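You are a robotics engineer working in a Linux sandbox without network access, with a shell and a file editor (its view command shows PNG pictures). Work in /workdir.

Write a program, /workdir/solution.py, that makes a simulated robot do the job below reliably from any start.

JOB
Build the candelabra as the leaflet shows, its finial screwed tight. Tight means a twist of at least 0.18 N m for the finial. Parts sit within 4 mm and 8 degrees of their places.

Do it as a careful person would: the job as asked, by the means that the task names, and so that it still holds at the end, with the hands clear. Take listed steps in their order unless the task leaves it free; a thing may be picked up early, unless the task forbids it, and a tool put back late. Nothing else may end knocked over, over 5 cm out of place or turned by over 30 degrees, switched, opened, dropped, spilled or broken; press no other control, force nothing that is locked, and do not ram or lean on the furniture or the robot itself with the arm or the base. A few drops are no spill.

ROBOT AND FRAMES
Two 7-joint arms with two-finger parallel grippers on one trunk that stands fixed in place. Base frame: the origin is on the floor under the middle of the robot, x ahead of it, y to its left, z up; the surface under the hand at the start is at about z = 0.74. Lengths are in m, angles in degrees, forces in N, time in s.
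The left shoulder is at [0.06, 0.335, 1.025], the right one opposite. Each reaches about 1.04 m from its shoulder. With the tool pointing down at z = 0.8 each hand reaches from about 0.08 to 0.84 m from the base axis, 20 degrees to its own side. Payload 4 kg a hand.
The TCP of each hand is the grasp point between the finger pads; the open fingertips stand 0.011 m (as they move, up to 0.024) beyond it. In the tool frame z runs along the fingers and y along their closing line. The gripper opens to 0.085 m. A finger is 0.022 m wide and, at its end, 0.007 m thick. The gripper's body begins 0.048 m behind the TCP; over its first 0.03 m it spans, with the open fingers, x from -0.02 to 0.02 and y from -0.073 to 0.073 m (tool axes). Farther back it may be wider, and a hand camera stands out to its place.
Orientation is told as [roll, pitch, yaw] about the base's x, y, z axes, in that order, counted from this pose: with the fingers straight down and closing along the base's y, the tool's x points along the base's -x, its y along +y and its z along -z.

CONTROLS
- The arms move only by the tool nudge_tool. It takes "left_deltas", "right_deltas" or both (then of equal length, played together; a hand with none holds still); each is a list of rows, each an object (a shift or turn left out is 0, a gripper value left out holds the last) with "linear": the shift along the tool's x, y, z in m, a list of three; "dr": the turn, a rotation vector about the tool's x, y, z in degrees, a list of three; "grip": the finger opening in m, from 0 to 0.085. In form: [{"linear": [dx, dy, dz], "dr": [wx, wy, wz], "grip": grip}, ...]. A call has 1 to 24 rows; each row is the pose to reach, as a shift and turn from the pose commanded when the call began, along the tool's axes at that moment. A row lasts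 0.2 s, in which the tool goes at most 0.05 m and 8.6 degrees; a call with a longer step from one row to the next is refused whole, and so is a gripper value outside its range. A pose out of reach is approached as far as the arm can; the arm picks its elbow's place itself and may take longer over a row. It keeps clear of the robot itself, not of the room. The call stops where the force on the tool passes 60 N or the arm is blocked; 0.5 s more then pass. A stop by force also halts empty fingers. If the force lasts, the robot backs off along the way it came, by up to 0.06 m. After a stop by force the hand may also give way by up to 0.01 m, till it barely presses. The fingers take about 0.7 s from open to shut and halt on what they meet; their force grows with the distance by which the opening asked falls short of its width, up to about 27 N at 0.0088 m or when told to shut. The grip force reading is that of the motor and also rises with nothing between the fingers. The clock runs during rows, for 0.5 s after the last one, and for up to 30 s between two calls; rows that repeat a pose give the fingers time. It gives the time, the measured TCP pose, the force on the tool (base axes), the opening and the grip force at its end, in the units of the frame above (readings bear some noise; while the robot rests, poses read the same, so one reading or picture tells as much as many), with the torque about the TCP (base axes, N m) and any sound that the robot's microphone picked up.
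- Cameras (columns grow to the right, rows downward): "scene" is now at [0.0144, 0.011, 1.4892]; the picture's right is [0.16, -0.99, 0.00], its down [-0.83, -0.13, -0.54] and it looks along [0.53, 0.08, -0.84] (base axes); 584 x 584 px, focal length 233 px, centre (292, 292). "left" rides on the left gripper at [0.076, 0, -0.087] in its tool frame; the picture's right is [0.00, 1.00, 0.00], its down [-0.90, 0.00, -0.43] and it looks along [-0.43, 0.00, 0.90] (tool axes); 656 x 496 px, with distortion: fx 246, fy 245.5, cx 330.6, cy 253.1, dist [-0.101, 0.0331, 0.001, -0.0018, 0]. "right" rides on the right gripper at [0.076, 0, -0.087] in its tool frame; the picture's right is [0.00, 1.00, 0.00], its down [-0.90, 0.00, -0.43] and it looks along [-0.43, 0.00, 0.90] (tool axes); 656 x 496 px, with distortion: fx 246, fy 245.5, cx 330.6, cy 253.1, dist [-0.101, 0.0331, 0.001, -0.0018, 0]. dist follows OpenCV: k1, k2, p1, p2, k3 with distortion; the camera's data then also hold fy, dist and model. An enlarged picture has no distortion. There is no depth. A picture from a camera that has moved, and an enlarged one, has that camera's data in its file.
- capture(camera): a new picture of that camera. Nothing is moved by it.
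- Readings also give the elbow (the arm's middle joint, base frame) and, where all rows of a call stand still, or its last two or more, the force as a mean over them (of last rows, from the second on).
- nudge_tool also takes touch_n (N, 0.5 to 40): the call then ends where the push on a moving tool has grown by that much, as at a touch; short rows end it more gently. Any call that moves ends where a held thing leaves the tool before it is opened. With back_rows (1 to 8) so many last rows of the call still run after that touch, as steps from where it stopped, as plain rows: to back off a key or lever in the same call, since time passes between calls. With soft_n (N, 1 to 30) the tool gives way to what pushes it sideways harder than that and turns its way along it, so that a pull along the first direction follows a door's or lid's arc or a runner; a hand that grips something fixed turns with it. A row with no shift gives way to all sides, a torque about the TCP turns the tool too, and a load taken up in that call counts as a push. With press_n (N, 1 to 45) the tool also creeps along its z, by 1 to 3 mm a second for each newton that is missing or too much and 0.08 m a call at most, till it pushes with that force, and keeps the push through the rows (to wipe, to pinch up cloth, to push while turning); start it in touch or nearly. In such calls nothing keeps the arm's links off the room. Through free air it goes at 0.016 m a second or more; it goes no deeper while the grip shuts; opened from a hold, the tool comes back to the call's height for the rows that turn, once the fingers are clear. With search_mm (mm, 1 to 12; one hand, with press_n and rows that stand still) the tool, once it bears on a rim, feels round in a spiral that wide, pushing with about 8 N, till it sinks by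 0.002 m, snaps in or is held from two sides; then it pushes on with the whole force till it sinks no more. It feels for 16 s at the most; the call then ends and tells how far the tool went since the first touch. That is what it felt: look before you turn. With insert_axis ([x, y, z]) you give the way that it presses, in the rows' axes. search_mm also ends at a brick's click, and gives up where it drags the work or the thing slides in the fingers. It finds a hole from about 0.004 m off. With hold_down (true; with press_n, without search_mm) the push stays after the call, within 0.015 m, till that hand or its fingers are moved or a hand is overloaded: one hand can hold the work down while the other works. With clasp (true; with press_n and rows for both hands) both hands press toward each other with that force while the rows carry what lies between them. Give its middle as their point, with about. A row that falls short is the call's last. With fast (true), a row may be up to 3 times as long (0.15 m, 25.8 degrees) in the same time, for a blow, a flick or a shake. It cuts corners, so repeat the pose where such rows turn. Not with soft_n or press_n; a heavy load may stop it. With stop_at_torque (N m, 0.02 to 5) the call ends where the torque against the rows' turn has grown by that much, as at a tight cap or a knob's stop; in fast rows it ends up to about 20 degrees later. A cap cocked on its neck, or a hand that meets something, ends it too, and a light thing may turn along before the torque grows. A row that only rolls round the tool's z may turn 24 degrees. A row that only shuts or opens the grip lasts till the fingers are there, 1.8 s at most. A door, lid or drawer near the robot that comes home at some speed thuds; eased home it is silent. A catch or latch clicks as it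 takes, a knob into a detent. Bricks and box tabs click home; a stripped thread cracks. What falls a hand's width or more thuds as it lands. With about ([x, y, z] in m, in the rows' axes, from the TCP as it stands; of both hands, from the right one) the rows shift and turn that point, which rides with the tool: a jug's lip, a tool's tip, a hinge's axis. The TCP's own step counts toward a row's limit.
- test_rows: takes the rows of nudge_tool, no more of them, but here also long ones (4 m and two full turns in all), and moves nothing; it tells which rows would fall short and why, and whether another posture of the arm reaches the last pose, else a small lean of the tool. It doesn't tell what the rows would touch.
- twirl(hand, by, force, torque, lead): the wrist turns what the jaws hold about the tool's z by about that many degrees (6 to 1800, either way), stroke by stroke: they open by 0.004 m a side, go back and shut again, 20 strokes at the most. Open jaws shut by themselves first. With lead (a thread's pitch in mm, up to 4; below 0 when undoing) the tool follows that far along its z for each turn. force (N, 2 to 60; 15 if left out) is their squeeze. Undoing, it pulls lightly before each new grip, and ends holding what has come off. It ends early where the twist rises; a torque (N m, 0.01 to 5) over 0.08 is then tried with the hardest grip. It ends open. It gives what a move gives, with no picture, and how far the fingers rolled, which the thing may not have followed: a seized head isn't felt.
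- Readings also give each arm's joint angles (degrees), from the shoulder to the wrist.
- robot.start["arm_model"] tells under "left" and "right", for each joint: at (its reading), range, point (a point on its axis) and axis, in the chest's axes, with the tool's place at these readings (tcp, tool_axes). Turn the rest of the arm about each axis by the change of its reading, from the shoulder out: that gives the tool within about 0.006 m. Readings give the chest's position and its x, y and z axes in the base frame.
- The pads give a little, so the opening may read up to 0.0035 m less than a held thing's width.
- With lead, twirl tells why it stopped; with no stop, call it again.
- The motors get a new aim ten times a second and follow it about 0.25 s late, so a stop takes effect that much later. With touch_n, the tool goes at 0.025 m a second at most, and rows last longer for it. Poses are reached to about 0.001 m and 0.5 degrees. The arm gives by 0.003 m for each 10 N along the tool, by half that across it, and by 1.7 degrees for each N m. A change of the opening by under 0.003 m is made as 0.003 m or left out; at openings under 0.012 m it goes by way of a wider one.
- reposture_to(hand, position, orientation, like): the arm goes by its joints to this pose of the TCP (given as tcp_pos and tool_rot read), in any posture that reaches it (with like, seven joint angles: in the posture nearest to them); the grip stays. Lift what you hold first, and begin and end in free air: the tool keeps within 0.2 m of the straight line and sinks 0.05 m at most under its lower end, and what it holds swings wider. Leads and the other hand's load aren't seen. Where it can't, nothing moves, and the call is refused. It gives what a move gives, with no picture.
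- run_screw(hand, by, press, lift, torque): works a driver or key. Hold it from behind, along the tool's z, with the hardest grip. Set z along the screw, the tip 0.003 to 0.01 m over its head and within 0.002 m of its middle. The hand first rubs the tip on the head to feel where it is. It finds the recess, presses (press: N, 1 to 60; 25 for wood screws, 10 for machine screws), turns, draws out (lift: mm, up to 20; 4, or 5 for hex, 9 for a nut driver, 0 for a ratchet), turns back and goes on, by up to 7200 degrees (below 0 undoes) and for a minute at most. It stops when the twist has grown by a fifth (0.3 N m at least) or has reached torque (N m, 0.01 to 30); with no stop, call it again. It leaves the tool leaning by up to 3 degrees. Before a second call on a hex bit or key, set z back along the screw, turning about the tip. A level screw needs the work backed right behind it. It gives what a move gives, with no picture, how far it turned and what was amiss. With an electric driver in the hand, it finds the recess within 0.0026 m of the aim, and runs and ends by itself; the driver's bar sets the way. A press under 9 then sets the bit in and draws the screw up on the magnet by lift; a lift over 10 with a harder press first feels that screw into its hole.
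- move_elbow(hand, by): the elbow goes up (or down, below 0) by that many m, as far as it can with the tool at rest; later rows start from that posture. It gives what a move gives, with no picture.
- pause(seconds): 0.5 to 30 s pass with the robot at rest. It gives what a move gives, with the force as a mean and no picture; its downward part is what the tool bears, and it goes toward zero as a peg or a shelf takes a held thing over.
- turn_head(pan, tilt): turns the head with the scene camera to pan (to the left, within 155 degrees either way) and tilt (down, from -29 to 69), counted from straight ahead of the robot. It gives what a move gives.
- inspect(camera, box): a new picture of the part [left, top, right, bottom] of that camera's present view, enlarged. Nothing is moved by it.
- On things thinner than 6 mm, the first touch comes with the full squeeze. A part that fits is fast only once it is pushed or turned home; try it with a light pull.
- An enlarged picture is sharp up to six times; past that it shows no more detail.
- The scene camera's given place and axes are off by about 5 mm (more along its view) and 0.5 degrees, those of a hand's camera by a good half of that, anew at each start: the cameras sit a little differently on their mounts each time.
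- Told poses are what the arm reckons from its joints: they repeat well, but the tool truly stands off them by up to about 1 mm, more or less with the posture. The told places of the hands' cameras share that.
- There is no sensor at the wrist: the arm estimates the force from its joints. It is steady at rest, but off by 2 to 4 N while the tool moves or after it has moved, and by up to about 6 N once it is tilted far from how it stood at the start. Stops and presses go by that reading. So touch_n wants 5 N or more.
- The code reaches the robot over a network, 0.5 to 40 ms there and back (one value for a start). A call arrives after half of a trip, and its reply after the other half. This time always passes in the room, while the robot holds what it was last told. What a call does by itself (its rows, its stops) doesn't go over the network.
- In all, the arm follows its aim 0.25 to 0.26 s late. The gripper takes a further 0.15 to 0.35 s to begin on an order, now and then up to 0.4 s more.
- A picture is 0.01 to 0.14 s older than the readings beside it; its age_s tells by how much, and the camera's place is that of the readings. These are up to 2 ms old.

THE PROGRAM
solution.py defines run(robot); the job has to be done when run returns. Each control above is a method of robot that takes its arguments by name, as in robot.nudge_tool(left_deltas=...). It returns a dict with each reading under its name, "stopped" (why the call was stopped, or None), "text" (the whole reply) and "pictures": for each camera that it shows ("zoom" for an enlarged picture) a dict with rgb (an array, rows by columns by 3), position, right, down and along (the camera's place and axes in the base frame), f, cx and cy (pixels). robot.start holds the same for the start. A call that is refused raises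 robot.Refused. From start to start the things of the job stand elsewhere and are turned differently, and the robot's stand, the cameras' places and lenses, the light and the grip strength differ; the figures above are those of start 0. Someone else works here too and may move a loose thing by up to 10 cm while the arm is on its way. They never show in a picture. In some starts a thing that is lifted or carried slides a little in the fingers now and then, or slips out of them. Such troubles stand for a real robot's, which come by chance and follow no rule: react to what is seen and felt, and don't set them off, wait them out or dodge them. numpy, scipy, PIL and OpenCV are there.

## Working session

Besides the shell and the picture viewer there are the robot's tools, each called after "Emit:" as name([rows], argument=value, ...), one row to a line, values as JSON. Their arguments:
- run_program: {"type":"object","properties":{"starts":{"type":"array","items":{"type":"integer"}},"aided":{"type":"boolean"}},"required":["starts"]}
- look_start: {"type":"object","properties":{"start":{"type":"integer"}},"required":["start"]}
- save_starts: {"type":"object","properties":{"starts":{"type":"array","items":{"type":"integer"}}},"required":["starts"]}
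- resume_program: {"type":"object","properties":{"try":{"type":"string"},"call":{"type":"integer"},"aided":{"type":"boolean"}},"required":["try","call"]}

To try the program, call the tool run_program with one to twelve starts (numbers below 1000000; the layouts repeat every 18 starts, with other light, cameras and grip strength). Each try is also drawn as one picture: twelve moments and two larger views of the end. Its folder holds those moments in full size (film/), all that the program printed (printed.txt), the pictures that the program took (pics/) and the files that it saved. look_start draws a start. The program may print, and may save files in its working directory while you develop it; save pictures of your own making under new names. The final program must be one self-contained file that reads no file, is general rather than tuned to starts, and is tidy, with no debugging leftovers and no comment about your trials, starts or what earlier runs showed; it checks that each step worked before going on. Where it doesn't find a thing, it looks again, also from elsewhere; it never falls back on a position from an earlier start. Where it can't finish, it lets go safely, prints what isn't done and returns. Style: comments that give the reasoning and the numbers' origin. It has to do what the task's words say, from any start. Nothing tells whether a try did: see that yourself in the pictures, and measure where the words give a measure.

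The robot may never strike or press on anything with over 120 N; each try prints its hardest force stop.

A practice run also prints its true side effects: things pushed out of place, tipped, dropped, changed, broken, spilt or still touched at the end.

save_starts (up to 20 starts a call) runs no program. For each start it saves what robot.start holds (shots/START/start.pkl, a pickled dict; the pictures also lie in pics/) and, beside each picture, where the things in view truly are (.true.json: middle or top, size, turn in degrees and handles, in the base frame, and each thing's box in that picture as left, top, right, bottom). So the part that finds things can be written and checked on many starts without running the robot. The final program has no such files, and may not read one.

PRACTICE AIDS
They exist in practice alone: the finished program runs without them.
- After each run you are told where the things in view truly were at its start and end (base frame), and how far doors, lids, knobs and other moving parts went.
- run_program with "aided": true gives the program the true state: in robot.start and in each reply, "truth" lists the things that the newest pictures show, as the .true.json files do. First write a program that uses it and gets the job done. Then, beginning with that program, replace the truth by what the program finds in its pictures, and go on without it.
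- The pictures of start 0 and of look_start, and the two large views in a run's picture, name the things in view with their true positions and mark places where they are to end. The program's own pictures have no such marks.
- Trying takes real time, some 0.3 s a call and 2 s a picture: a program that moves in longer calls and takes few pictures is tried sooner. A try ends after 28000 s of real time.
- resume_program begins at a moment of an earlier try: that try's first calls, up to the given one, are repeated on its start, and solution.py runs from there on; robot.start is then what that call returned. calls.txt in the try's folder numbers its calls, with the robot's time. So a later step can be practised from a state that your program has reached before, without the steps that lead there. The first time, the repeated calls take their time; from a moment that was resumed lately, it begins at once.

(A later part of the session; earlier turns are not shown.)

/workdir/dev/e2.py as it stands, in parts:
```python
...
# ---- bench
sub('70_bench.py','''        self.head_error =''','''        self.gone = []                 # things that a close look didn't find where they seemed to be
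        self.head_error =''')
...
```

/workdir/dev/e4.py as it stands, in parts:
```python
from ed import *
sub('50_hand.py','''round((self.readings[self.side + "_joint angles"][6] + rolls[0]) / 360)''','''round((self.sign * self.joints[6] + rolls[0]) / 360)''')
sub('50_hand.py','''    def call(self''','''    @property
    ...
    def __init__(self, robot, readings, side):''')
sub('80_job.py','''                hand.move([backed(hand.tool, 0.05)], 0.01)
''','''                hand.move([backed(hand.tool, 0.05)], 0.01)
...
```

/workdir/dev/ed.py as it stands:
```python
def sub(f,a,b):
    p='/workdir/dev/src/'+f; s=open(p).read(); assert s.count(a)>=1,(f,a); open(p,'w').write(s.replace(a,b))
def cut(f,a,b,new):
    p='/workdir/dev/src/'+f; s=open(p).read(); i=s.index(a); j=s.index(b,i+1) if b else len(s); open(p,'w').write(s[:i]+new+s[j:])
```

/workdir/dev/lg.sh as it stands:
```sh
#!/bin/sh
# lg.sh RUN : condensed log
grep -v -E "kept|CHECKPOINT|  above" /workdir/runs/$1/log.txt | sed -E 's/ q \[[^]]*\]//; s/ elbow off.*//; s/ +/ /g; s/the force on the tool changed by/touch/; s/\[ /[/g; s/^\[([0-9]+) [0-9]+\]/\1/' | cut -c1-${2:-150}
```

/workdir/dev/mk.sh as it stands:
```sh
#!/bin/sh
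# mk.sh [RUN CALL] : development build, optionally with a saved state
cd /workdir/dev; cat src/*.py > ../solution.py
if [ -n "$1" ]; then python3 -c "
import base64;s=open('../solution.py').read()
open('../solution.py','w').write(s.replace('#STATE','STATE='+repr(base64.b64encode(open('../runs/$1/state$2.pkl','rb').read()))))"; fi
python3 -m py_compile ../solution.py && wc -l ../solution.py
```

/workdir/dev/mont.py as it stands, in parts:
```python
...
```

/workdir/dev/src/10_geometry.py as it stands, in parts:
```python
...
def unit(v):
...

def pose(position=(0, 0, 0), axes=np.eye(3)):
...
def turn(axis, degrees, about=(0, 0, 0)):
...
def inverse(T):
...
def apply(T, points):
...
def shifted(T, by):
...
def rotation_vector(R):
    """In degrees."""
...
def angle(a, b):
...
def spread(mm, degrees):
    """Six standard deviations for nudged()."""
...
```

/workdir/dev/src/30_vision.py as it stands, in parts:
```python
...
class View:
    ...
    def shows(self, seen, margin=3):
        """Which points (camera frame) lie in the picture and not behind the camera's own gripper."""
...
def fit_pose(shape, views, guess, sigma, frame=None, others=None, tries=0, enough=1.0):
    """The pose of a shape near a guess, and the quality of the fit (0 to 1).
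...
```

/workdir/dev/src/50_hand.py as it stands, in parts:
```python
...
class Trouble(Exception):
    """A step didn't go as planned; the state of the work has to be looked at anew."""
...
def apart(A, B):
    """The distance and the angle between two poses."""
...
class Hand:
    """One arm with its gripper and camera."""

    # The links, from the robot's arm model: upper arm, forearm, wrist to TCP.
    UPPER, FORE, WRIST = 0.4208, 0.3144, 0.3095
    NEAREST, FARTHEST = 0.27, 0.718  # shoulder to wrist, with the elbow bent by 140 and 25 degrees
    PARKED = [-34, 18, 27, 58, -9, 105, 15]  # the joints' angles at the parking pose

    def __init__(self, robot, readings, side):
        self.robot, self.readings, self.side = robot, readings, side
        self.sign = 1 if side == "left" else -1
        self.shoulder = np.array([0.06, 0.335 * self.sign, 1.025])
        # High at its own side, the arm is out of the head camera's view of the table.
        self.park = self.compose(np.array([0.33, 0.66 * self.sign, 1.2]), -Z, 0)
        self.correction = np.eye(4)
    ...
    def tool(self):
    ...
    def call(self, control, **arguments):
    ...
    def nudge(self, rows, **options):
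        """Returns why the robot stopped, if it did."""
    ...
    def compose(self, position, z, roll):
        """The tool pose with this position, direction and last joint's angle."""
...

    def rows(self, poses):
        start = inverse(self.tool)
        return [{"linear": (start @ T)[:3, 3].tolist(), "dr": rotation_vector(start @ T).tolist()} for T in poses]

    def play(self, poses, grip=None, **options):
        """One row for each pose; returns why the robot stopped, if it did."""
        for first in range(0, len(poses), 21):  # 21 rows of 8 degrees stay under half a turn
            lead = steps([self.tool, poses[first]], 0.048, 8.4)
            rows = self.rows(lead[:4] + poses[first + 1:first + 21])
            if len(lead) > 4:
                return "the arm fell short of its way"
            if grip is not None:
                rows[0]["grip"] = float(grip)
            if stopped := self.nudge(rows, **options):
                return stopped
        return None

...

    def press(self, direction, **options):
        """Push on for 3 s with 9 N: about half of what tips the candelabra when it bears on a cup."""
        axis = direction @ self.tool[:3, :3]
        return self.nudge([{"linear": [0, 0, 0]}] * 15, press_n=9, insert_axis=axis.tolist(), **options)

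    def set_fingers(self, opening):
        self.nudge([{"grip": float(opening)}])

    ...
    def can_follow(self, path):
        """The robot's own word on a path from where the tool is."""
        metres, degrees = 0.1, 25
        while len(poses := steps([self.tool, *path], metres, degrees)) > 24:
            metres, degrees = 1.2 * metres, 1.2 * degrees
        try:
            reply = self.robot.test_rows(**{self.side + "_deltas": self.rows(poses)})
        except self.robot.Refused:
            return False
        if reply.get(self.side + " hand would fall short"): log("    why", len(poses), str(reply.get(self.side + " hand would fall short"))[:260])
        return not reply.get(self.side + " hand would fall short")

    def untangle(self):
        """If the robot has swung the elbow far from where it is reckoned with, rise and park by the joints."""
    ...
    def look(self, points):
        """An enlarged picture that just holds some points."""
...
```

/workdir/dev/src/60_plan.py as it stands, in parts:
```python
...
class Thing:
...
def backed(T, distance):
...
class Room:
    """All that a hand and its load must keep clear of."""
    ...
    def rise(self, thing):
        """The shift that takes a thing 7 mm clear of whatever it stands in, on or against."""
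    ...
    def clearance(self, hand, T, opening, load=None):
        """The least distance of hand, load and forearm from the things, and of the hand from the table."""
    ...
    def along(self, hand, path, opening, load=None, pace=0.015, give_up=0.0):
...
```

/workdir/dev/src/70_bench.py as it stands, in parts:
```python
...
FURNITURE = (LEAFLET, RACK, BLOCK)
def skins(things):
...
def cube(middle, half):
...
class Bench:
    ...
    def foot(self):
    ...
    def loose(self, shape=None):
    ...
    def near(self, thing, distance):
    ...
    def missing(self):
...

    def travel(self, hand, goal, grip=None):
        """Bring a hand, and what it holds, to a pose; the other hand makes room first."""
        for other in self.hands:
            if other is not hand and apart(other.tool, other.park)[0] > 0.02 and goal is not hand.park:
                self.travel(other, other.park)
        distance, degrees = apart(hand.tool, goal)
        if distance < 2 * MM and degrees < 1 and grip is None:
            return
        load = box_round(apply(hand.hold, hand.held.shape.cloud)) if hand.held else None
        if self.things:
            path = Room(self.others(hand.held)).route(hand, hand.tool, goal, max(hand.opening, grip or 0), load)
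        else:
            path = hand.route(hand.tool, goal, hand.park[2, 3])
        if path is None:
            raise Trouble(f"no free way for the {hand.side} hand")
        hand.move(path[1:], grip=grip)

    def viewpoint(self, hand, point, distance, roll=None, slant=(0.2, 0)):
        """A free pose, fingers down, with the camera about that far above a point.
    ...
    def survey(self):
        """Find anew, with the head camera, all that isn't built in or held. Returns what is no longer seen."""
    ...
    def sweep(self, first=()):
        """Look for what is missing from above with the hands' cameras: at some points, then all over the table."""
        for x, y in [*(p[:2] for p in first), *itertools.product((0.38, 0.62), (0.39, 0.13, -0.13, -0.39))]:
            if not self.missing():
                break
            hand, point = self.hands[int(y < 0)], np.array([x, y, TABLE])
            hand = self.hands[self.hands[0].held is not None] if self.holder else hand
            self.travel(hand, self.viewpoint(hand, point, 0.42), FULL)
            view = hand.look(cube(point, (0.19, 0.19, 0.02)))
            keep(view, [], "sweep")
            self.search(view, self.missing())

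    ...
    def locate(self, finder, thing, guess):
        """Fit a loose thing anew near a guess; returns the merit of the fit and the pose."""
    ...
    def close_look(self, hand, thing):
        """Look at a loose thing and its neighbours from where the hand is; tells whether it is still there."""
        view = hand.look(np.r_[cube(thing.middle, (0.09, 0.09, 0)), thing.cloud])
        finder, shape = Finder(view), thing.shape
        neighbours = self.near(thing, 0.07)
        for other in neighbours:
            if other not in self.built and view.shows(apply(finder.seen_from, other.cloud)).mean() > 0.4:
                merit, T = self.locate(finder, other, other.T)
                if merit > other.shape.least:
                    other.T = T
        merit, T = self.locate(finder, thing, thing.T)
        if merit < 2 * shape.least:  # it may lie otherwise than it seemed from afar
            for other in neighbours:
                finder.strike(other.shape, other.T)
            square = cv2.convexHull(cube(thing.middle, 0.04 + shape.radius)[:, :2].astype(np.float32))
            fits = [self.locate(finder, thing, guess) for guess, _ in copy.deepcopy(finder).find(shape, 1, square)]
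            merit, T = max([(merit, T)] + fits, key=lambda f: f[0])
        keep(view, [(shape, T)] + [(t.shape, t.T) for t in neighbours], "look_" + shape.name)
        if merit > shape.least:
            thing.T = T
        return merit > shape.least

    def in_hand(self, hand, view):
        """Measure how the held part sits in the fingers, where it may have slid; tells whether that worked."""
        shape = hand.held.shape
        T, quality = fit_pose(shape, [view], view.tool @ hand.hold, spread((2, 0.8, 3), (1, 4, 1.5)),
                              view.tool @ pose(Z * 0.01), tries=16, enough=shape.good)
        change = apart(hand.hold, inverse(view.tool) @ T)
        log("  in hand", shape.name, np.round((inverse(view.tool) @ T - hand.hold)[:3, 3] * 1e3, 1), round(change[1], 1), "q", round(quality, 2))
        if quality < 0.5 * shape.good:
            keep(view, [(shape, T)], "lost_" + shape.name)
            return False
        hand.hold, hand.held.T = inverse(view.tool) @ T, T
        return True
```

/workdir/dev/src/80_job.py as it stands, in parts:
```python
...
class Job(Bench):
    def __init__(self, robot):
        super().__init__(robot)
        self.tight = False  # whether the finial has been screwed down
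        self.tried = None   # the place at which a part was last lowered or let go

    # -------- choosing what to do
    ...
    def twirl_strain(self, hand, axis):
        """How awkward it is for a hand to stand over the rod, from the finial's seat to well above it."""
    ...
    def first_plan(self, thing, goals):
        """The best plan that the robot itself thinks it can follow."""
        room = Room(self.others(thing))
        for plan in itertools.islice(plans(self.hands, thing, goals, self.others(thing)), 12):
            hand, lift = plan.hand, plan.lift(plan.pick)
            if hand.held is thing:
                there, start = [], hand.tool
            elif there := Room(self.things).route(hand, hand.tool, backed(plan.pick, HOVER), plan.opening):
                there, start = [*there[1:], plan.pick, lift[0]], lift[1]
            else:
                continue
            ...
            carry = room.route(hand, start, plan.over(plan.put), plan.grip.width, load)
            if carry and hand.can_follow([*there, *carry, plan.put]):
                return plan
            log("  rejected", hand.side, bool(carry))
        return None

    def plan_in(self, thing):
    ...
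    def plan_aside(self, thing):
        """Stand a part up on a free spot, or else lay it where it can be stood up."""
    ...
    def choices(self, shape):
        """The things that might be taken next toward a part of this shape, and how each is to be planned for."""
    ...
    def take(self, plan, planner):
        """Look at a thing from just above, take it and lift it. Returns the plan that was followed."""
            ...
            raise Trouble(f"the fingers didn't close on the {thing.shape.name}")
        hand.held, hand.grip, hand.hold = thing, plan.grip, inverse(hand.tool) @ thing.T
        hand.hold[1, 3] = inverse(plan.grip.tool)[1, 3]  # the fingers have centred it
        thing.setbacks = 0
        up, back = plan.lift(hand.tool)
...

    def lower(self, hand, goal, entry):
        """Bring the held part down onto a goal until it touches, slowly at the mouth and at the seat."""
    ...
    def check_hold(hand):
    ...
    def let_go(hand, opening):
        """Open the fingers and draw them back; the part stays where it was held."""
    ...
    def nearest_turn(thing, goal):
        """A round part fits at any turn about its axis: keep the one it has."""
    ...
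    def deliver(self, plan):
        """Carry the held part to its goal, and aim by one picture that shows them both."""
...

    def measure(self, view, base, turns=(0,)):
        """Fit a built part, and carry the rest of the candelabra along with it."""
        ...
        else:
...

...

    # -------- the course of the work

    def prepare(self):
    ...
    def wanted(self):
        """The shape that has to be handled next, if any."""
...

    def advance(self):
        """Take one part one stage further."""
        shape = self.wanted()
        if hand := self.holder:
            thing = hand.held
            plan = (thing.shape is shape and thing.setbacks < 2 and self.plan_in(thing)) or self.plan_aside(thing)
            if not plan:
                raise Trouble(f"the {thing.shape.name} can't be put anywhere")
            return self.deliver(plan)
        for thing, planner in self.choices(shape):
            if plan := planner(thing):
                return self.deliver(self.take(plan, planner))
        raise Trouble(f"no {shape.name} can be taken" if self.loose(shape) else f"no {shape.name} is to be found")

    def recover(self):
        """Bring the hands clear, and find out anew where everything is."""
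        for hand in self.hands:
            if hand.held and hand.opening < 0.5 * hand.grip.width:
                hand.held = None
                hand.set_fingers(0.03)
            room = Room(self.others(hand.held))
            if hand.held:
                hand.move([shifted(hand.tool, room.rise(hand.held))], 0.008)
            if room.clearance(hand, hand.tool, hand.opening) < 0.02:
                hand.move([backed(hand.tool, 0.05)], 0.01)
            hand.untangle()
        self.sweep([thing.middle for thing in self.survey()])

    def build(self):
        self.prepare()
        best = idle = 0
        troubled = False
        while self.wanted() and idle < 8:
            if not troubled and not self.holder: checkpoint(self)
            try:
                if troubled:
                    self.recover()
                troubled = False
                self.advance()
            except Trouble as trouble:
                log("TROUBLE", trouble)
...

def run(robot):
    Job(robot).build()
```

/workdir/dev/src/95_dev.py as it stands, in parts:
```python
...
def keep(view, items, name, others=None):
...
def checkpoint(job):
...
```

```bash
cd /workdir/runs/014_start0; cat log.txt | cut -c1-330; python3 ../../dev/mont.py 3 600 a_s.jpg w2_s.jpg w0_s.jpg a_r.jpg w2_r.jpg w0_r.jpg
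```

```text
still [0.4975, 0.01, 0.9246] [-0.7, 0.0, -69.4] [-1.5, 1.0, -1.3] [-0.36, -0.33, -0.14] 0.0096 
    arm hub [0.482, 0.051, 0.863] 110.0 0
    candle arm [0.507, -0.015, 0.903] -69.0 1
wiggle2 [0.4971, 0.0097, 0.9111] [-0.6, -0.1, -69.5] [2.0, -0.5, -0.2] [-0.39, 0.02, -0.22] 0.0096 
    arm hub [0.482, 0.051, 0.863] 110.0 0
    candle arm [0.506, -0.016, 0.89] -70.0 1
wiggle1 [0.4975, 0.01, 0.907] [-0.6, -0.1, -69.6] [0.6, -1.5, 5.0] [-0.23, 0.15, -0.18] 0.0096 
    arm hub [0.482, 0.051, 0.863] 110.0 0
    candle arm [0.507, -0.015, 0.886] -70.0 1
wiggle0 [0.4977, 0.0098, 0.9066] [-0.3, 0.2, -69.6] [0.5, -1.6, 4.5] [-0.22, -0.13, -0.19] 0.0096 
    arm hub [0.482, 0.051, 0.863] 110.0 0
    candle arm [0.507, -0.015, 0.885] -70.0 1
0 every row is in reach
1 right hand would fall short: row 8 (row 8: joint 6, 7 at its end (1 is at the shoulder); short by 0.001 m and 10.0 degrees; another posture of the arm reaches the last pose)
```

View /tmp/a.png

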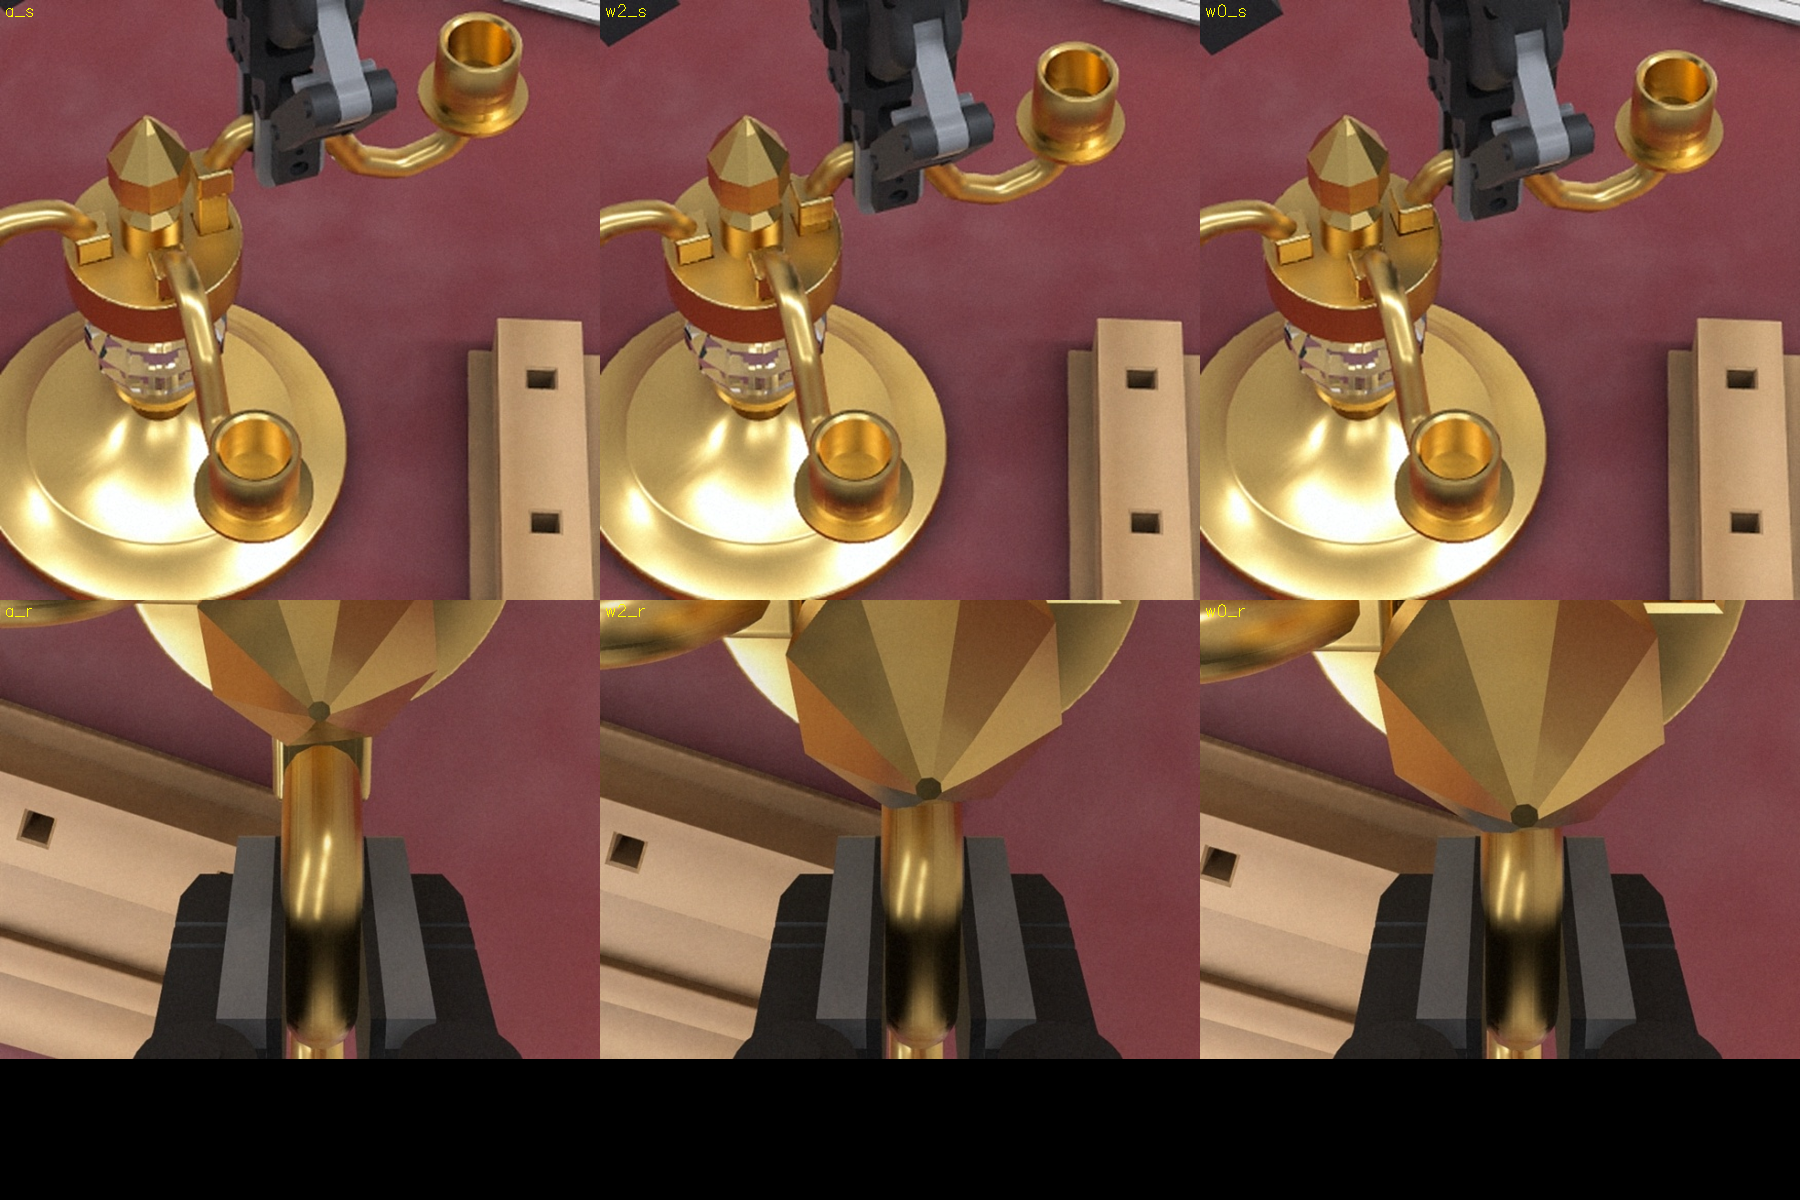

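```bash
cd /workdir/dev; cat > e5.py <<'E'
from ed import *
cut('50_hand.py','    def rows(self','    def play(self','''    def rows(self, poses):
        """The robot reads a row's turn literally, so past half a turn it has to go on counting."""
        start, turned, rows = inverse(self.tool), np.zeros(3), []
        for T in poses:
            least = rotation_vector(start @ T)
            turned = min((least + whole * unit(least) for whole in (0, -360, 360)), key=lambda v: np.linalg.norm(v - turned))
            rows.append({"linear": (start @ T)[:3, 3].tolist(), "dr": turned.tolist()})
        return rows

''')
cut('50_hand.py','    def press(self','    def set_fingers','''    def press(self, poses, direction, force):
        """Go through some poses while creeping on in a direction with a set force."""
        return self.nudge(self.rows(poses), press_n=force, insert_axis=(direction @ self.tool[:3, :3]).tolist())

''')
sub('50_hand.py','''if reply.get(self.side + " hand would fall short"): log("    why", len(poses), str(reply.get(self.side + " hand would fall short"))[:260])''','''if reply.get(self.side + " hand would fall short"): log("    why", self.side, len(poses), "(" + str(reply.get(self.side + " hand would fall short")).split("(", 1)[-1][:110].replace("(1 is at the shoulder)", ""))''')
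sub('70_bench.py','''        """Bring a hand, and what it holds, to a pose; the other hand makes room first."""
        for other in self.hands:
            if other is not hand and apart(other.tool, other.park)[0] > 0.02 and goal is not hand.park:
                self.travel(other, other.park)
''','''        """Bring a hand, and what it holds, to a pose."""
        if goal is not hand.park:
            self.make_room(hand)
''')
sub('70_bench.py','''    def travel(self''','''    def make_room(self, hand):
        """Only one hand is over the table at a time."""
        for other in self.hands:
            if other is not hand and apart(other.tool, other.park)[0] > 0.02:
                self.travel(other, other.park)

    def travel(self''')
sub('70_bench.py','''            hand = self.hands[self.hands[0].held is not None] if self.holder else hand
''','')
sub('70_bench.py','''        for other in neighbours:
            if other not in self.built and view.shows(apply(finder.seen_from, other.cloud)).mean() > 0.4:
                merit, T = self.locate(finder, other, other.T)
                if merit > other.shape.least:
                    other.T = T
''','''        for other in neighbours:
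            share = view.shows(apply(finder.seen_from, other.cloud)).mean()
            if other not in self.built and share > (0.4 if other.shape in FURNITURE else 0.9):
                T, quality = fit_pose(other.shape, [view], other.T, other.shape.unrest, others=skins(self.near(other, 0.1)))
                if quality > other.shape.good and apart(T, other.T)[0] < 0.01:
                    other.T = T
''')
sub('70_bench.py','''        T, quality = fit_pose(shape, [view], view.tool @ hand.hold, spread((2, 0.8, 3), (1, 4, 1.5)),
                              view.tool @ pose(Z * 0.01), tries=16, enough=shape.good)''','''        # It slides and swivels between the pads; out of their plane it can hardly turn.
        sigma = spread((2, 0.8, 3), (0.7, 4, 0.1 if hand.grip.fine else 1.5))
        T, quality = fit_pose(shape, [view], view.tool @ hand.hold, sigma, view.tool @ pose(Z * 0.01), tries=24, enough=shape.good)''')
sub('80_job.py','''            if carry and hand.can_follow([*there, *carry, plan.put]):
                return plan
            log("  rejected", hand.side, bool(carry))
''','''            if carry:
                self.make_room(hand)
                if hand.can_follow([*there, *carry, plan.put]):
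                    return plan
            if not carry: log("  no carry", hand.side)
''')
sub('80_job.py','''        hand.held, hand.grip, hand.hold = thing, plan.grip, inverse(hand.tool) @ thing.T
        hand.hold[1, 3] = inverse(plan.grip.tool)[1, 3]  # the fingers have centred it
''','''        hand.held, hand.grip, hand.hold = thing, plan.grip, inverse(plan.grip.tool)
''')
cut('80_job.py','    def measure(self','    # -------- the course of the work','''    def measure(self, view, base, turns=None):
        """Fit a built part, and carry the rest of the candelabra along. A hub is tried at `turns`, if given."""
        others = skins([t for t in self.built if t is not base] + [hand.held for hand in self.hands if hand.held])
        # Foot and hub stand level at known heights; an arm hangs in its socket with some play.
        sigma = spread((3, 3, 0.3), 1) if base.shape is ARM else spread((3, 3, 0.01), (0.01, 0.01, 3 if turns else 0.01))
        T, quality = max((fit_pose(base.shape, [view], base.T @ turn(Z, degrees), sigma, others=others, tries=10, enough=0.5)
                          for degrees in turns or (0,)), key=lambda f: f[1])
        log("  base", base.shape.name, np.round((T - base.T)[:3, 3] * 1e3, 1), round(apart(T, base.T)[1], 1), "at", np.round(T[:3, 3], 4), "q", round(quality, 2))
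        keep(view, [(base.shape, T)] + [(h.held.shape, h.held.T) for h in self.hands if h.held], "over_" + base.shape.name, others)
        if quality < 0.3:
            raise Trouble(f"the {base.shape.name} isn't where it was")
        if base.shape is ARM:
            move, riders = T @ inverse(base.T), [p.part for p in self.places[1:] if p.part and p.base.part is base]
        else:
            move, riders = pose((T - base.T)[:3, 3] * (1, 1, 0)), self.built
        for thing in riders:
            thing.T = move @ thing.T
        base.T = T

    def insert(self, plan):
        """Lower the held part into its place, and ease it in if it catches. If that fails, lift it out again."""
        hand, thing, place = plan.hand, plan.thing, plan.place
        goal = self.nearest_turn(thing, place.T)
        up = goal[:3, 2]
        # The finial comes to rest on the start of the thread, 7.5 mm above its seat.
        home = 2.5 * MM + (7.5 * MM if thing.shape is FINIAL else 0)

        def height():
            self.check_hold(hand)
            return (thing.T - goal)[2, 3]

        self.lower(hand, goal, place.entry)
        for radius in (0, 1.5 * MM, 2.5 * MM):
            before = height()
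            if before < home:
                break
            # Rocking about its axis frees a peg that has wedged; circling finds a hole from its rim.
            circling = radius * (before > place.entry - 6 * MM)
            swings = [shifted(turn(up, 2 * np.sin(k * np.pi / 3), thing.T[:3, 3]) @ hand.tool, circling * along(30 * k))
                      for k in range(1, 13 if circling else 6)]
            hand.press(swings + [hand.tool] * 2, -up, 6)
            log("  ROCKED", radius, np.round((thing.T - goal)[:3, 3] * 1e3, 1))
            if home < height() < place.entry - 6 * MM:
                # 9 N is about half of what tips the candelabra when it bears on a cup.
                hand.press([hand.tool] * int(np.clip(height() / MM, 6, 24)), -up, 9)
                log("  PRESSED", np.round((thing.T - goal)[:3, 3] * 1e3, 1))
        if height() > home or np.hypot(*(thing.T - goal)[:2, 3]) > 4 * MM:
            thing.setbacks += 1
            log("  SETBACK")
            hand.move([shifted(hand.tool, up * (place.entry + 0.015 - height()))], 0.008)
            return
        place.part = thing
        if thing.shape is FINIAL:
            return self.screw(hand)
        self.let_go(hand, plan.release)
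        if not self.examine([hand.look(cube(thing.middle, 0.7 * thing.shape.radius))], place):
            raise Trouble(f"the {thing.shape.name} doesn't sit in its place")

    def screw(self, hand):
        """Twirl the finial down its six turns, until the twist is well over the 0.18 N m asked for."""
        hub, finial = self.places[2].part, self.places[3]
        hand.held, stopped = None, None
        for _ in range(6):
            reply = hand.call("twirl", hand=hand.side, by=1800, force=20, torque=0.3, lead=1.25)
            log("TWIRL", reply.get("fingers rolled"), reply["stopped"], np.round(hand.tool[:3, 3], 4))
            if stopped := reply["stopped"]:
                break
        self.let_go(hand, 0.044)
        view = hand.look(cube(finial.part.middle, 0.045))
        self.measure(view, hub, sorted(range(-40, 41, 10), key=abs))  # the finial may have dragged it round
        self.tight = self.examine([view], finial) and "torque" in (stopped or "")
        if not self.tight:
            raise Trouble("the finial isn't tight")

    def screw_again(self):
        """Bring the open fingers down round a finial that stands on the rod, and screw on."""
        finial = self.places[3].part
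        hand = min(self.hands, key=lambda hand: self.twirl_strain(hand, finial.middle))
        self.travel(hand, hand.compose(finial.middle + HOVER * Z, -Z, 0), 0.044)
        self.measure(hand.look(cube(finial.middle, 0.045)), self.places[2].part)
        grip = hand.compose(np.r_[self.foot.middle[:2], finial.T[2, 3] + 0.043], -Z, 0)
        hand.move([backed(grip, 0.04), grip], 0.005, touch_n=8)
        self.screw(hand)

    def examine(self, views, place):
        """See whether a place holds its part, and record that. A part that is there but askew counts as loose."""
        shape = place.shape
        thing = place.part or Thing(shape, place.T)
        others = skins([t for t in self.built if t is not thing])
        goal, spin = self.nearest_turn(thing, place.T), 15 if shape in (BALL, FINIAL, HUB) else 2
        T, quality = fit_pose(shape, views, goal, spread(1.5, (2, 2, spin)), others=others, tries=8, enough=shape.good)
        if quality < 0.7 * shape.good:
            for height in place.entry * np.array([0.5, 1]):
                perched = fit_pose(shape, views, shifted(goal, Z * height), spread(4, (8, 8, spin)), others=others,
                                   tries=10, enough=shape.good)
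                T, quality = max((T, quality + 0.1), perched, key=lambda f: f[1])[0], max(quality, perched[1] - 0.1)
        off = apply(T, shape.centre) - apply(goal, shape.centre)
        log("  seated", shape.name, np.round(off * 1e3, 1), round(angle(T[:3, 2], goal[:3, 2]), 1), "q", round(quality, 2))
        keep(views[0], [(shape, T)], "seated_" + shape.name, others)
        there, upright = quality > 0.55 * shape.good, angle(T[:3, 2], goal[:3, 2]) < 7
        seated = there and upright and np.linalg.norm(off) < 3.5 * MM
        threaded = there and upright and shape is FINIAL and np.hypot(*off[:2]) < 3 * MM and off[2] < place.entry
        thing.T = goal if seated and shape is not ARM else T
        place.part = thing if seated or threaded else None
        self.things = self.others(thing) + [thing] * bool(there)
        return seated

    def audit(self):
        """Look down on the candelabra from two sides, and bring the record of what is built up to date."""
        middle = self.foot.T[:3, 3] + 0.14 * Z
        hand, views = min(self.hands, key=lambda hand: self.twirl_strain(hand, middle)), []
        for roll in (-50, 50):
            self.travel(hand, self.viewpoint(hand, middle, 0.3, roll, (0.15, 0)), FULL)
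            views.append(hand.look(cube(middle + 0.03 * Z, (0.11, 0.11, 0.08))))
        hub = self.places[2].part
        self.measure(views[0], self.foot)
        if hub:
            self.measure(views[0], hub, (0,) if self.loose(ARM)[3:] == [] else range(-40, 41, 10))
        for place in self.places[1 + 2 * bool(hub):]:  # a hub at its height stands on the ball
            if place.base.part is None:
                self.things, place.part = self.others(place.part), None
            elif place.part or place.shape in self.missing():
                self.examine(views, place)

''')
cut('80_job.py','    def advance(self','def run(robot)','''    def advance(self):
        """Take one part one stage further."""
        shape = self.wanted()
        if hand := self.holder:
            thing = hand.held
            plan = (thing.shape is shape and thing.setbacks < 3 and self.plan_in(thing)) or self.plan_aside(thing)
            if not plan:
                raise Trouble(f"the {thing.shape.name} can't be put anywhere")
            return self.deliver(plan)
        if self.places[3].part and not self.tight:
            return self.screw_again()
        for thing, planner in self.choices(shape):
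            if plan := planner(thing):
                return self.deliver(self.take(plan, planner))
        raise Trouble(f"no {shape.name} can be taken" if self.loose(shape) else f"no {shape.name} is to be found")

    def recover(self):
        """Bring the hands clear, and find out anew where everything is."""
        for hand in self.hands:
            if hand.held and hand.opening < 0.5 * hand.grip.width:
                hand.held = None
                hand.set_fingers(0.03)
            room = Room(self.others(hand.held))
            if hand.held:
                hand.move([shifted(hand.tool, room.rise(hand.held))], 0.008)
            if room.clearance(hand, hand.tool, hand.opening) < 0.02:
                hand.move([backed(hand.tool, 0.05)], 0.01)
            hand.untangle()
        unseen = self.survey()
        if (hand := self.holder) and (plan := self.plan_aside(hand.held)):
            self.deliver(plan)
        if not self.holder:
            self.audit()
            self.sweep([thing.middle for thing in unseen])

    def build(self):
        self.prepare()
        best = idle = 0
        troubled = False
        while idle < 9:
            if not troubled and not self.holder: checkpoint(self)
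            try:
                if troubled:
                    self.recover()
                troubled = False
                if self.wanted():
                    self.advance()
                else:
                    self.audit()
                    if not self.wanted():
                        break
            except Trouble as trouble:
                log("TROUBLE", trouble)
                troubled = True
            best, idle = (len(self.built), 0) if len(self.built) > best else (best, idle + 1)
        for hand in self.hands:
            self.travel(hand, hand.park)
        print("built", len(self.built))


''')
sub('80_job.py','''        self.tried = None   # the place at which a part was last lowered or let go
''','')
sub('50_hand.py','[-34, 18, 27, 58, -9, 105, 15]','[-32, 18, 31, 58, -10, 106, 16]')
E
python3 e5.py; ./mk.sh 013_start0 138 2>&1 | tail -1; ls ../runs/013_start0/state*
```

```text
0 ../solution.py
../runs/013_start0/state140.pkl
../runs/013_start0/state169.pkl
../runs/013_start0/state211.pkl
../runs/013_start0/state245.pkl
../runs/013_start0/state265.pkl
../runs/013_start0/state281.pkl
../runs/013_start0/state297.pkl
../runs/013_start0/state316.pkl
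../runs/013_start0/state332.pkl
```

```bash
cd /workdir/dev; ./mk.sh 012_start0 138
```

```text
1876 ../solution.py
```

Emit:
resume_program(try="012_start0", call=138)

```text
start 0: the program ran to its end; ended at 670 s after 182 calls; force stops 0; side effects: none; picture: runs/015_start0/film.png
truly, at the start (base frame, m): candelabra foot middle [0.481, 0.051, 0.814], turned -47.0 degrees; crystal ball middle [0.274, 0.256, 0.765], turned 175.0 degrees; arm hub middle [0.487, 0.223, 0.753], turned 113.0 degrees; candle arm middle [0.396, -0.322, 0.768], turned 93.0 degrees; drip dish middle [0.281, 0.381, 0.749], turned -126.0 degrees; taper candle middle [0.324, 0.462, 0.81], turned -89.0 degrees; candle arm middle [0.309, 0.011, 0.768], turned 88.0 degrees; drip dish middle [0.351, 0.277, 0.749], turned -100.0 degrees; taper candle middle [0.382, 0.463, 0.81], turned -89.0 degrees; candle arm middle [0.562, -0.238, 0.768], turned 2.0 degrees; drip dish middle [0.459, 0.578, 0.749], turned 148.0 degrees; taper candle middle [0.44, 0.464, 0.81], turned -89.0 degrees; candle arm middle [0.66, 0.158, 0.768], turned 118.0 degrees; drip dish middle [0.41, 0.374, 0.749], turned -12.0 degrees; taper candle middle [0.498, 0.465, 0.81], turned -89.0 degrees; finial middle [0.6, 0.308, 0.753], turned -134.0 degrees
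truly, at the end (base frame, m): candelabra foot middle [0.481, 0.051, 0.814], turned -47.0 degrees; crystal ball middle [0.481, 0.051, 0.825], turned -168.0 degrees; arm hub middle [0.482, 0.051, 0.863], turned 110.0 degrees; candle arm middle [0.506, -0.016, 0.885], turned -70.0 degrees; drip dish middle [0.444, 0.155, 0.898], turned -145.0 degrees; taper candle middle [0.443, 0.157, 0.958], turned -122.0 degrees; candle arm middle [0.457, 0.118, 0.885], turned 110.0 degrees; drip dish middle [0.52, -0.053, 0.898], turned -129.0 degrees; taper candle middle [0.376, 0.012, 0.958], turned -148.0 degrees; candle arm middle [0.549, 0.076, 0.885], turned 20.0 degrees; drip dish middle [0.586, 0.089, 0.898], turned 105.0 degrees; taper candle middle [0.587, 0.09, 0.958], turned -135.0 degrees; candle arm middle [0.415, 0.026, 0.885], turned -160.0 degrees; drip dish middle [0.377, 0.012, 0.898], turned -46.0 degrees; taper candle middle [0.521, -0.054, 0.958], turned -133.0 degrees; finial middle [0.481, 0.051, 0.906], turned 51.0 degrees
built 16
```

```bash
cd /workdir; dev/lg.sh 015_start0 120 | grep -v -E "gripped" | head -150
```

```text
385 plan arm left tilt 17 20 roll -113 -96 open 0.028 0.028 cost 1.4 to [0.502 0.058 0.856] True rise 0.008
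392 locate arm [0.3 -0.1 0.3] at [0.5643 -0.2386 0.7669] tilt 2.8 q 0.63 merit 0.48
392 plan arm left tilt 17 20 roll -113 -96 open 0.028 0.028 cost 1.12 to [0.502 0.058 0.856] True rise 0.008
402 in hand arm [0.6 -0.3 -1. ] 0.3 q 0.67
402 base hub [-0.9 -0.6 0. ] 0.0 at [0.482 0.0509 0.85 ] q 0.65
407 lowered [0.5 0.2 0.1] None [0.3, 1.1, 6.6] roll -96
410 seated arm [-0.7 -0.3 -0.4] 0.9 q 0.59
417 plan arm right tilt 2 0 roll -115 65 open 0.028 0.028 cost 0.96 to [0.489 0.032 0.856] True rise 0.008
420 locate arm [-0. 1.3 -2.5] at [0.3958 -0.3205 0.7664] tilt 1.5 q 0.6 merit 0.5
420 plan arm right tilt 2 0 roll -116 65 open 0.028 0.028 cost 0.66 to [0.489 0.032 0.856] True rise 0.008
434 in hand arm [2. 0.2 -0.7] 1.2 q 0.64
434 base hub [-0.4 1.3 -0. ] 0.0 at [0.4816 0.0522 0.85 ] q 0.57
437 lowered [0.4 -0.1 17.3] the force on the tool changed b [0.8, -0.5, 0.4] roll 65
439 ROCKED 0 [-0. -1. 12.5]
442 PRESSED [0.4 -0.6 -1. ]
445 correcting [-0.8 0.7 -4.6] 0.0
446 seated arm [-0.1 0.3 -0.7] 1.0 q 0.59
446 plan dish right tilt 0 1 roll 62 56 open 0.077 0.077 cost 0.4 to [0.52 -0.052 0.89 ] True rise 0.008
450 locate dish [-1.4 0.3 1.1] at [0.3504 0.2775 0.7496] tilt 0.4 q 0.81 merit 0.77
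450 plan dish right tilt 0 1 roll 56 56 open 0.077 0.077 cost 0.13 to [0.52 -0.052 0.89 ] True rise 0.008
461 in hand dish [-0.3 -0.4 0.3] 0.3 q 0.67
461 base arm [-0. 0.3 0.5] 0.4 at [0.4878 0.0334 0.8558] q 0.64
466 lowered [0.2 0.2 -0.4] None [-0.3, 1.0, 2.9] roll 56
469 seated dish [-0.2 0.2 -0.6] 0.1 q 0.91
469 no carry left
469 no carry left
469 no carry left
469 no carry left
469 no carry left
469 no carry left
469 no carry left
469 no carry left
469 no carry left
482 plan dish left tilt 0 0 roll 6 9 open 0.077 0.077 cost 1.63 to [0.53 0.27 0.74] False rise 0.008
487 locate dish [1.7 -2.1 0.4] at [0.4107 0.3737 0.7491] tilt 0.2 q 0.85 merit 0.81
487 no carry left
487 no carry left
487 no carry left
487 no carry left
487 no carry left
487 no carry left
487 no carry left
487 plan dish left tilt 0 0 roll -33 -34 open 0.077 0.077 cost 0.7 to [0.444 0.157 0.89 ] True rise 0.008
492 locate dish [-0.6 -0.1 0.1] at [0.4101 0.3736 0.7492] tilt 0.4 q 0.86 merit 0.8
492 plan dish left tilt 0 1 roll -42 -45 open 0.077 0.077 cost 0.65 to [0.377 0.013 0.89 ] True rise 0.008
504 in hand dish [-0.1 -0.6 -0.3] 0.6 q 0.71
504 base arm [0.5 -0.4 0.7] 0.5 at [0.4637 0.0441 0.8558] q 0.61
508 lowered [-0.2 -0.6 -0.4] None [-1.2, -0.6, 5.3] roll -46
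512 seated dish [0.1 -0.3 -0.2] 0.5 q 0.87
512 no carry left
512 no carry left
512 plan dish left tilt 30 30 roll 4 -22 open 0.077 0.077 cost 1.27 to [0.444 0.157 0.89 ] True rise 0.008
516 locate dish [2.3 -2.2 0. ] at [0.2821 0.3803 0.7488] tilt 0.3 q 0.78 merit 0.66
516 plan dish left tilt 30 30 roll 4 -22 open 0.077 0.077 cost 1.03 to [0.444 0.157 0.89 ] True rise 0.008
528 in hand dish [-1.5 -0.6 0. ] 0.6 q 0.68
528 base arm [1.1 -2. 0. ] 0.3 at [0.476 0.0691 0.8548] q 0.64
531 lowered [-0.3 0.3 20.6] touch [-0.3, -0.1, 3.7] roll -23
533 ROCKED 0 [-0.3 -0. 15.5]
536 PRESSED [-0. 0.4 -1.4]
540 correcting [-0.1 -1.1 -4.5] 0.0
541 seated dish [0.1 -0.4 0.2] 0.5 q 0.87
541 plan dish left tilt 0 1 roll -11 -9 open 0.077 0.077 cost 0.45 to [0.586 0.09 0.89 ] True rise 0.008
546 locate dish [1.7 -4.1 0.5] at [0.4603 0.5775 0.7491] tilt 0.2 q 0.82 merit 0.78
546 plan dish left tilt 0 1 roll -13 -9 open 0.077 0.077 cost 0.13 to [0.586 0.09 0.89 ] True rise 0.008
558 in hand dish [-0.7 0. 0.9] 0.5 q 0.68
558 base arm [0.6 -0.7 0.3] 0.4 at [0.5007 0.0577 0.8563] q 0.65
563 lowered [0.1 0.1 -1. ] None [-0.1, -0.4, 4.8] roll -8
566 seated dish [-0.2 0.2 -0.2] 0.3 q 0.83
566 plan candle left tilt 1 1 roll -16 -10 open 0.038 0.038 cost 1.49 to [0.587 0.089 0.895] True rise 0.036
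570 locate candle [0.4 0.5 0.1] at [0.4413 0.4633 0.8108] tilt 0.5 q 0.82 merit 0.29
570 locate candle [0.4 0.5 -0.2] at [0.4413 0.4633 0.8105] tilt 0.6 q 0.82 merit 0.22
570 plan candle left tilt 0 1 roll -18 -25 open 0.038 0.038 cost 1.32 to [0.587 0.089 0.895] True rise 0.036
582 in hand candle [-0.7 -0.5 0.5] 0.6 q 0.76
582 base arm [-0.5 -0.3 0.6] 0.9 at [0.5001 0.0574 0.8569] q 0.59
587 lowered [0.1 -0.2 -1. ] None [1.1, -1.3, 5.3] roll -25
590 seated candle [-0.2 -0.8 0.3] 1.3 q 0.74
590 plan candle left tilt 0 1 roll -32 -26 open 0.038 0.038 cost 1.68 to [0.52 -0.052 0.895] True rise 0.04
593 locate candle [0.8 -0.6 3.3] at [0.4994 0.4643 0.8114] tilt 0.5 q 0.84 merit 0.32
593 plan candle left tilt 0 1 roll -28 -26 open 0.038 0.038 cost 1.5 to [0.52 -0.052 0.895] True rise 0.036
605 in hand candle [-1.3 -0.3 0.5] 1.0 q 0.69
605 base arm [0.8 -0.3 1.1] 1.2 at [0.4886 0.033 0.8569] q 0.63
609 lowered [-0.1 -0.3 -0.1] None [0.9, -3.7, 6.3] roll -26
612 seated candle [0.1 0.1 0.4] 1.2 q 0.73
612 plan candle left tilt 1 1 roll -33 -31 open 0.038 0.038 cost 2.0 to [0.378 0.012 0.894] True rise 0.036
617 locate candle [-0.9 0. -0.8] at [0.3832 0.4621 0.8105] tilt 0.5 q 0.85 merit 0.29
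617 locate candle [-0.9 0. -0.8] at [0.3832 0.4621 0.8105] tilt 0.6 q 0.85 merit 0.29
617 plan candle left tilt 1 1 roll -36 -31 open 0.038 0.038 cost 1.76 to [0.378 0.012 0.894] True rise 0.036
628 in hand candle [0.7 -0.3 2.4] 0.4 q 0.73
628 base arm [0.1 -0.3 0.1] 0.5 at [0.4638 0.0438 0.8559] q 0.63
633 lowered [-0.3 -0.1 -0.3] None [-1.3, -1.0, 6.8] roll -30
635 seated candle [-0.3 -0.4 0. ] 1.4 q 0.79
635 plan candle left tilt 0 0 roll -33 -35 open 0.038 0.038 cost 2.19 to [0.445 0.155 0.894] True rise 0.032
639 locate candle [3.8 -1.2 -0.2] at [0.3253 0.4607 0.8118] tilt 0.2 q 0.83 merit 0.27
639 locate candle [3.8 -1.2 -0.7] at [0.3253 0.4607 0.8113] tilt 0.4 q 0.84 merit 0.28
639 plan candle left tilt 0 0 roll -40 -35 open 0.038 0.038 cost 2.02 to [0.445 0.155 0.894] True rise 0.036
650 in hand candle [-2.1 0.4 0.8] 0.9 q 0.77
650 base arm [-0.5 0.5 -0.3] 0.3 at [0.4754 0.0696 0.8545] q 0.68
654 lowered [0.1 0.4 -0.8] None [-0.4, 1.3, 4.4] roll -35
657 seated candle [0.4 0.7 0.1] 1.8 q 0.77
662 base foot [0.9 -1.9 -0. ] 0.0 at [0.4827 0.0509 0.74 ] q 0.84
662 base hub [0.9 0.4 0. ] 0.0 at [0.4834 0.0507 0.85 ] q 0.71
662 seated finial [-1. -0.4 -1.8] 0.5 q 0.66
662 seated arm [-0.3 0.8 -2.1] 0.4 q 0.61
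662 seated arm [-0.8 -0.1 -1.3] 0.4 q 0.72
662 seated arm [-0.6 -0.6 -0.6] 0.5 q 0.68
662 seated arm [0. -0.2 -1.9] 1.4 q 0.66
662 seated dish [-0.3 -0.4 0.7] 1.9 q 0.8
662 seated dish [0. -0.4 -0.4] 1.0 q 0.83
662 seated dish [-0.5 -0.5 -1.4] 1.5 q 0.83
662 seated dish [-0.4 0.8 0.3] 1.1 q 0.79
662 seated candle [-0.1 -0.7 0.9] 2.3 q 0.82
662 seated candle [-0.7 1.9 -1.1] 2.2 q 0.75
662 seated candle [-1.7 -0.6 -1.7] 2.4 q 0.74
662 seated candle [-0.8 -0.2 -0.1] 0.9 q 0.81
668 correcting [3.5 -0.1 -0.1] 0.3
```

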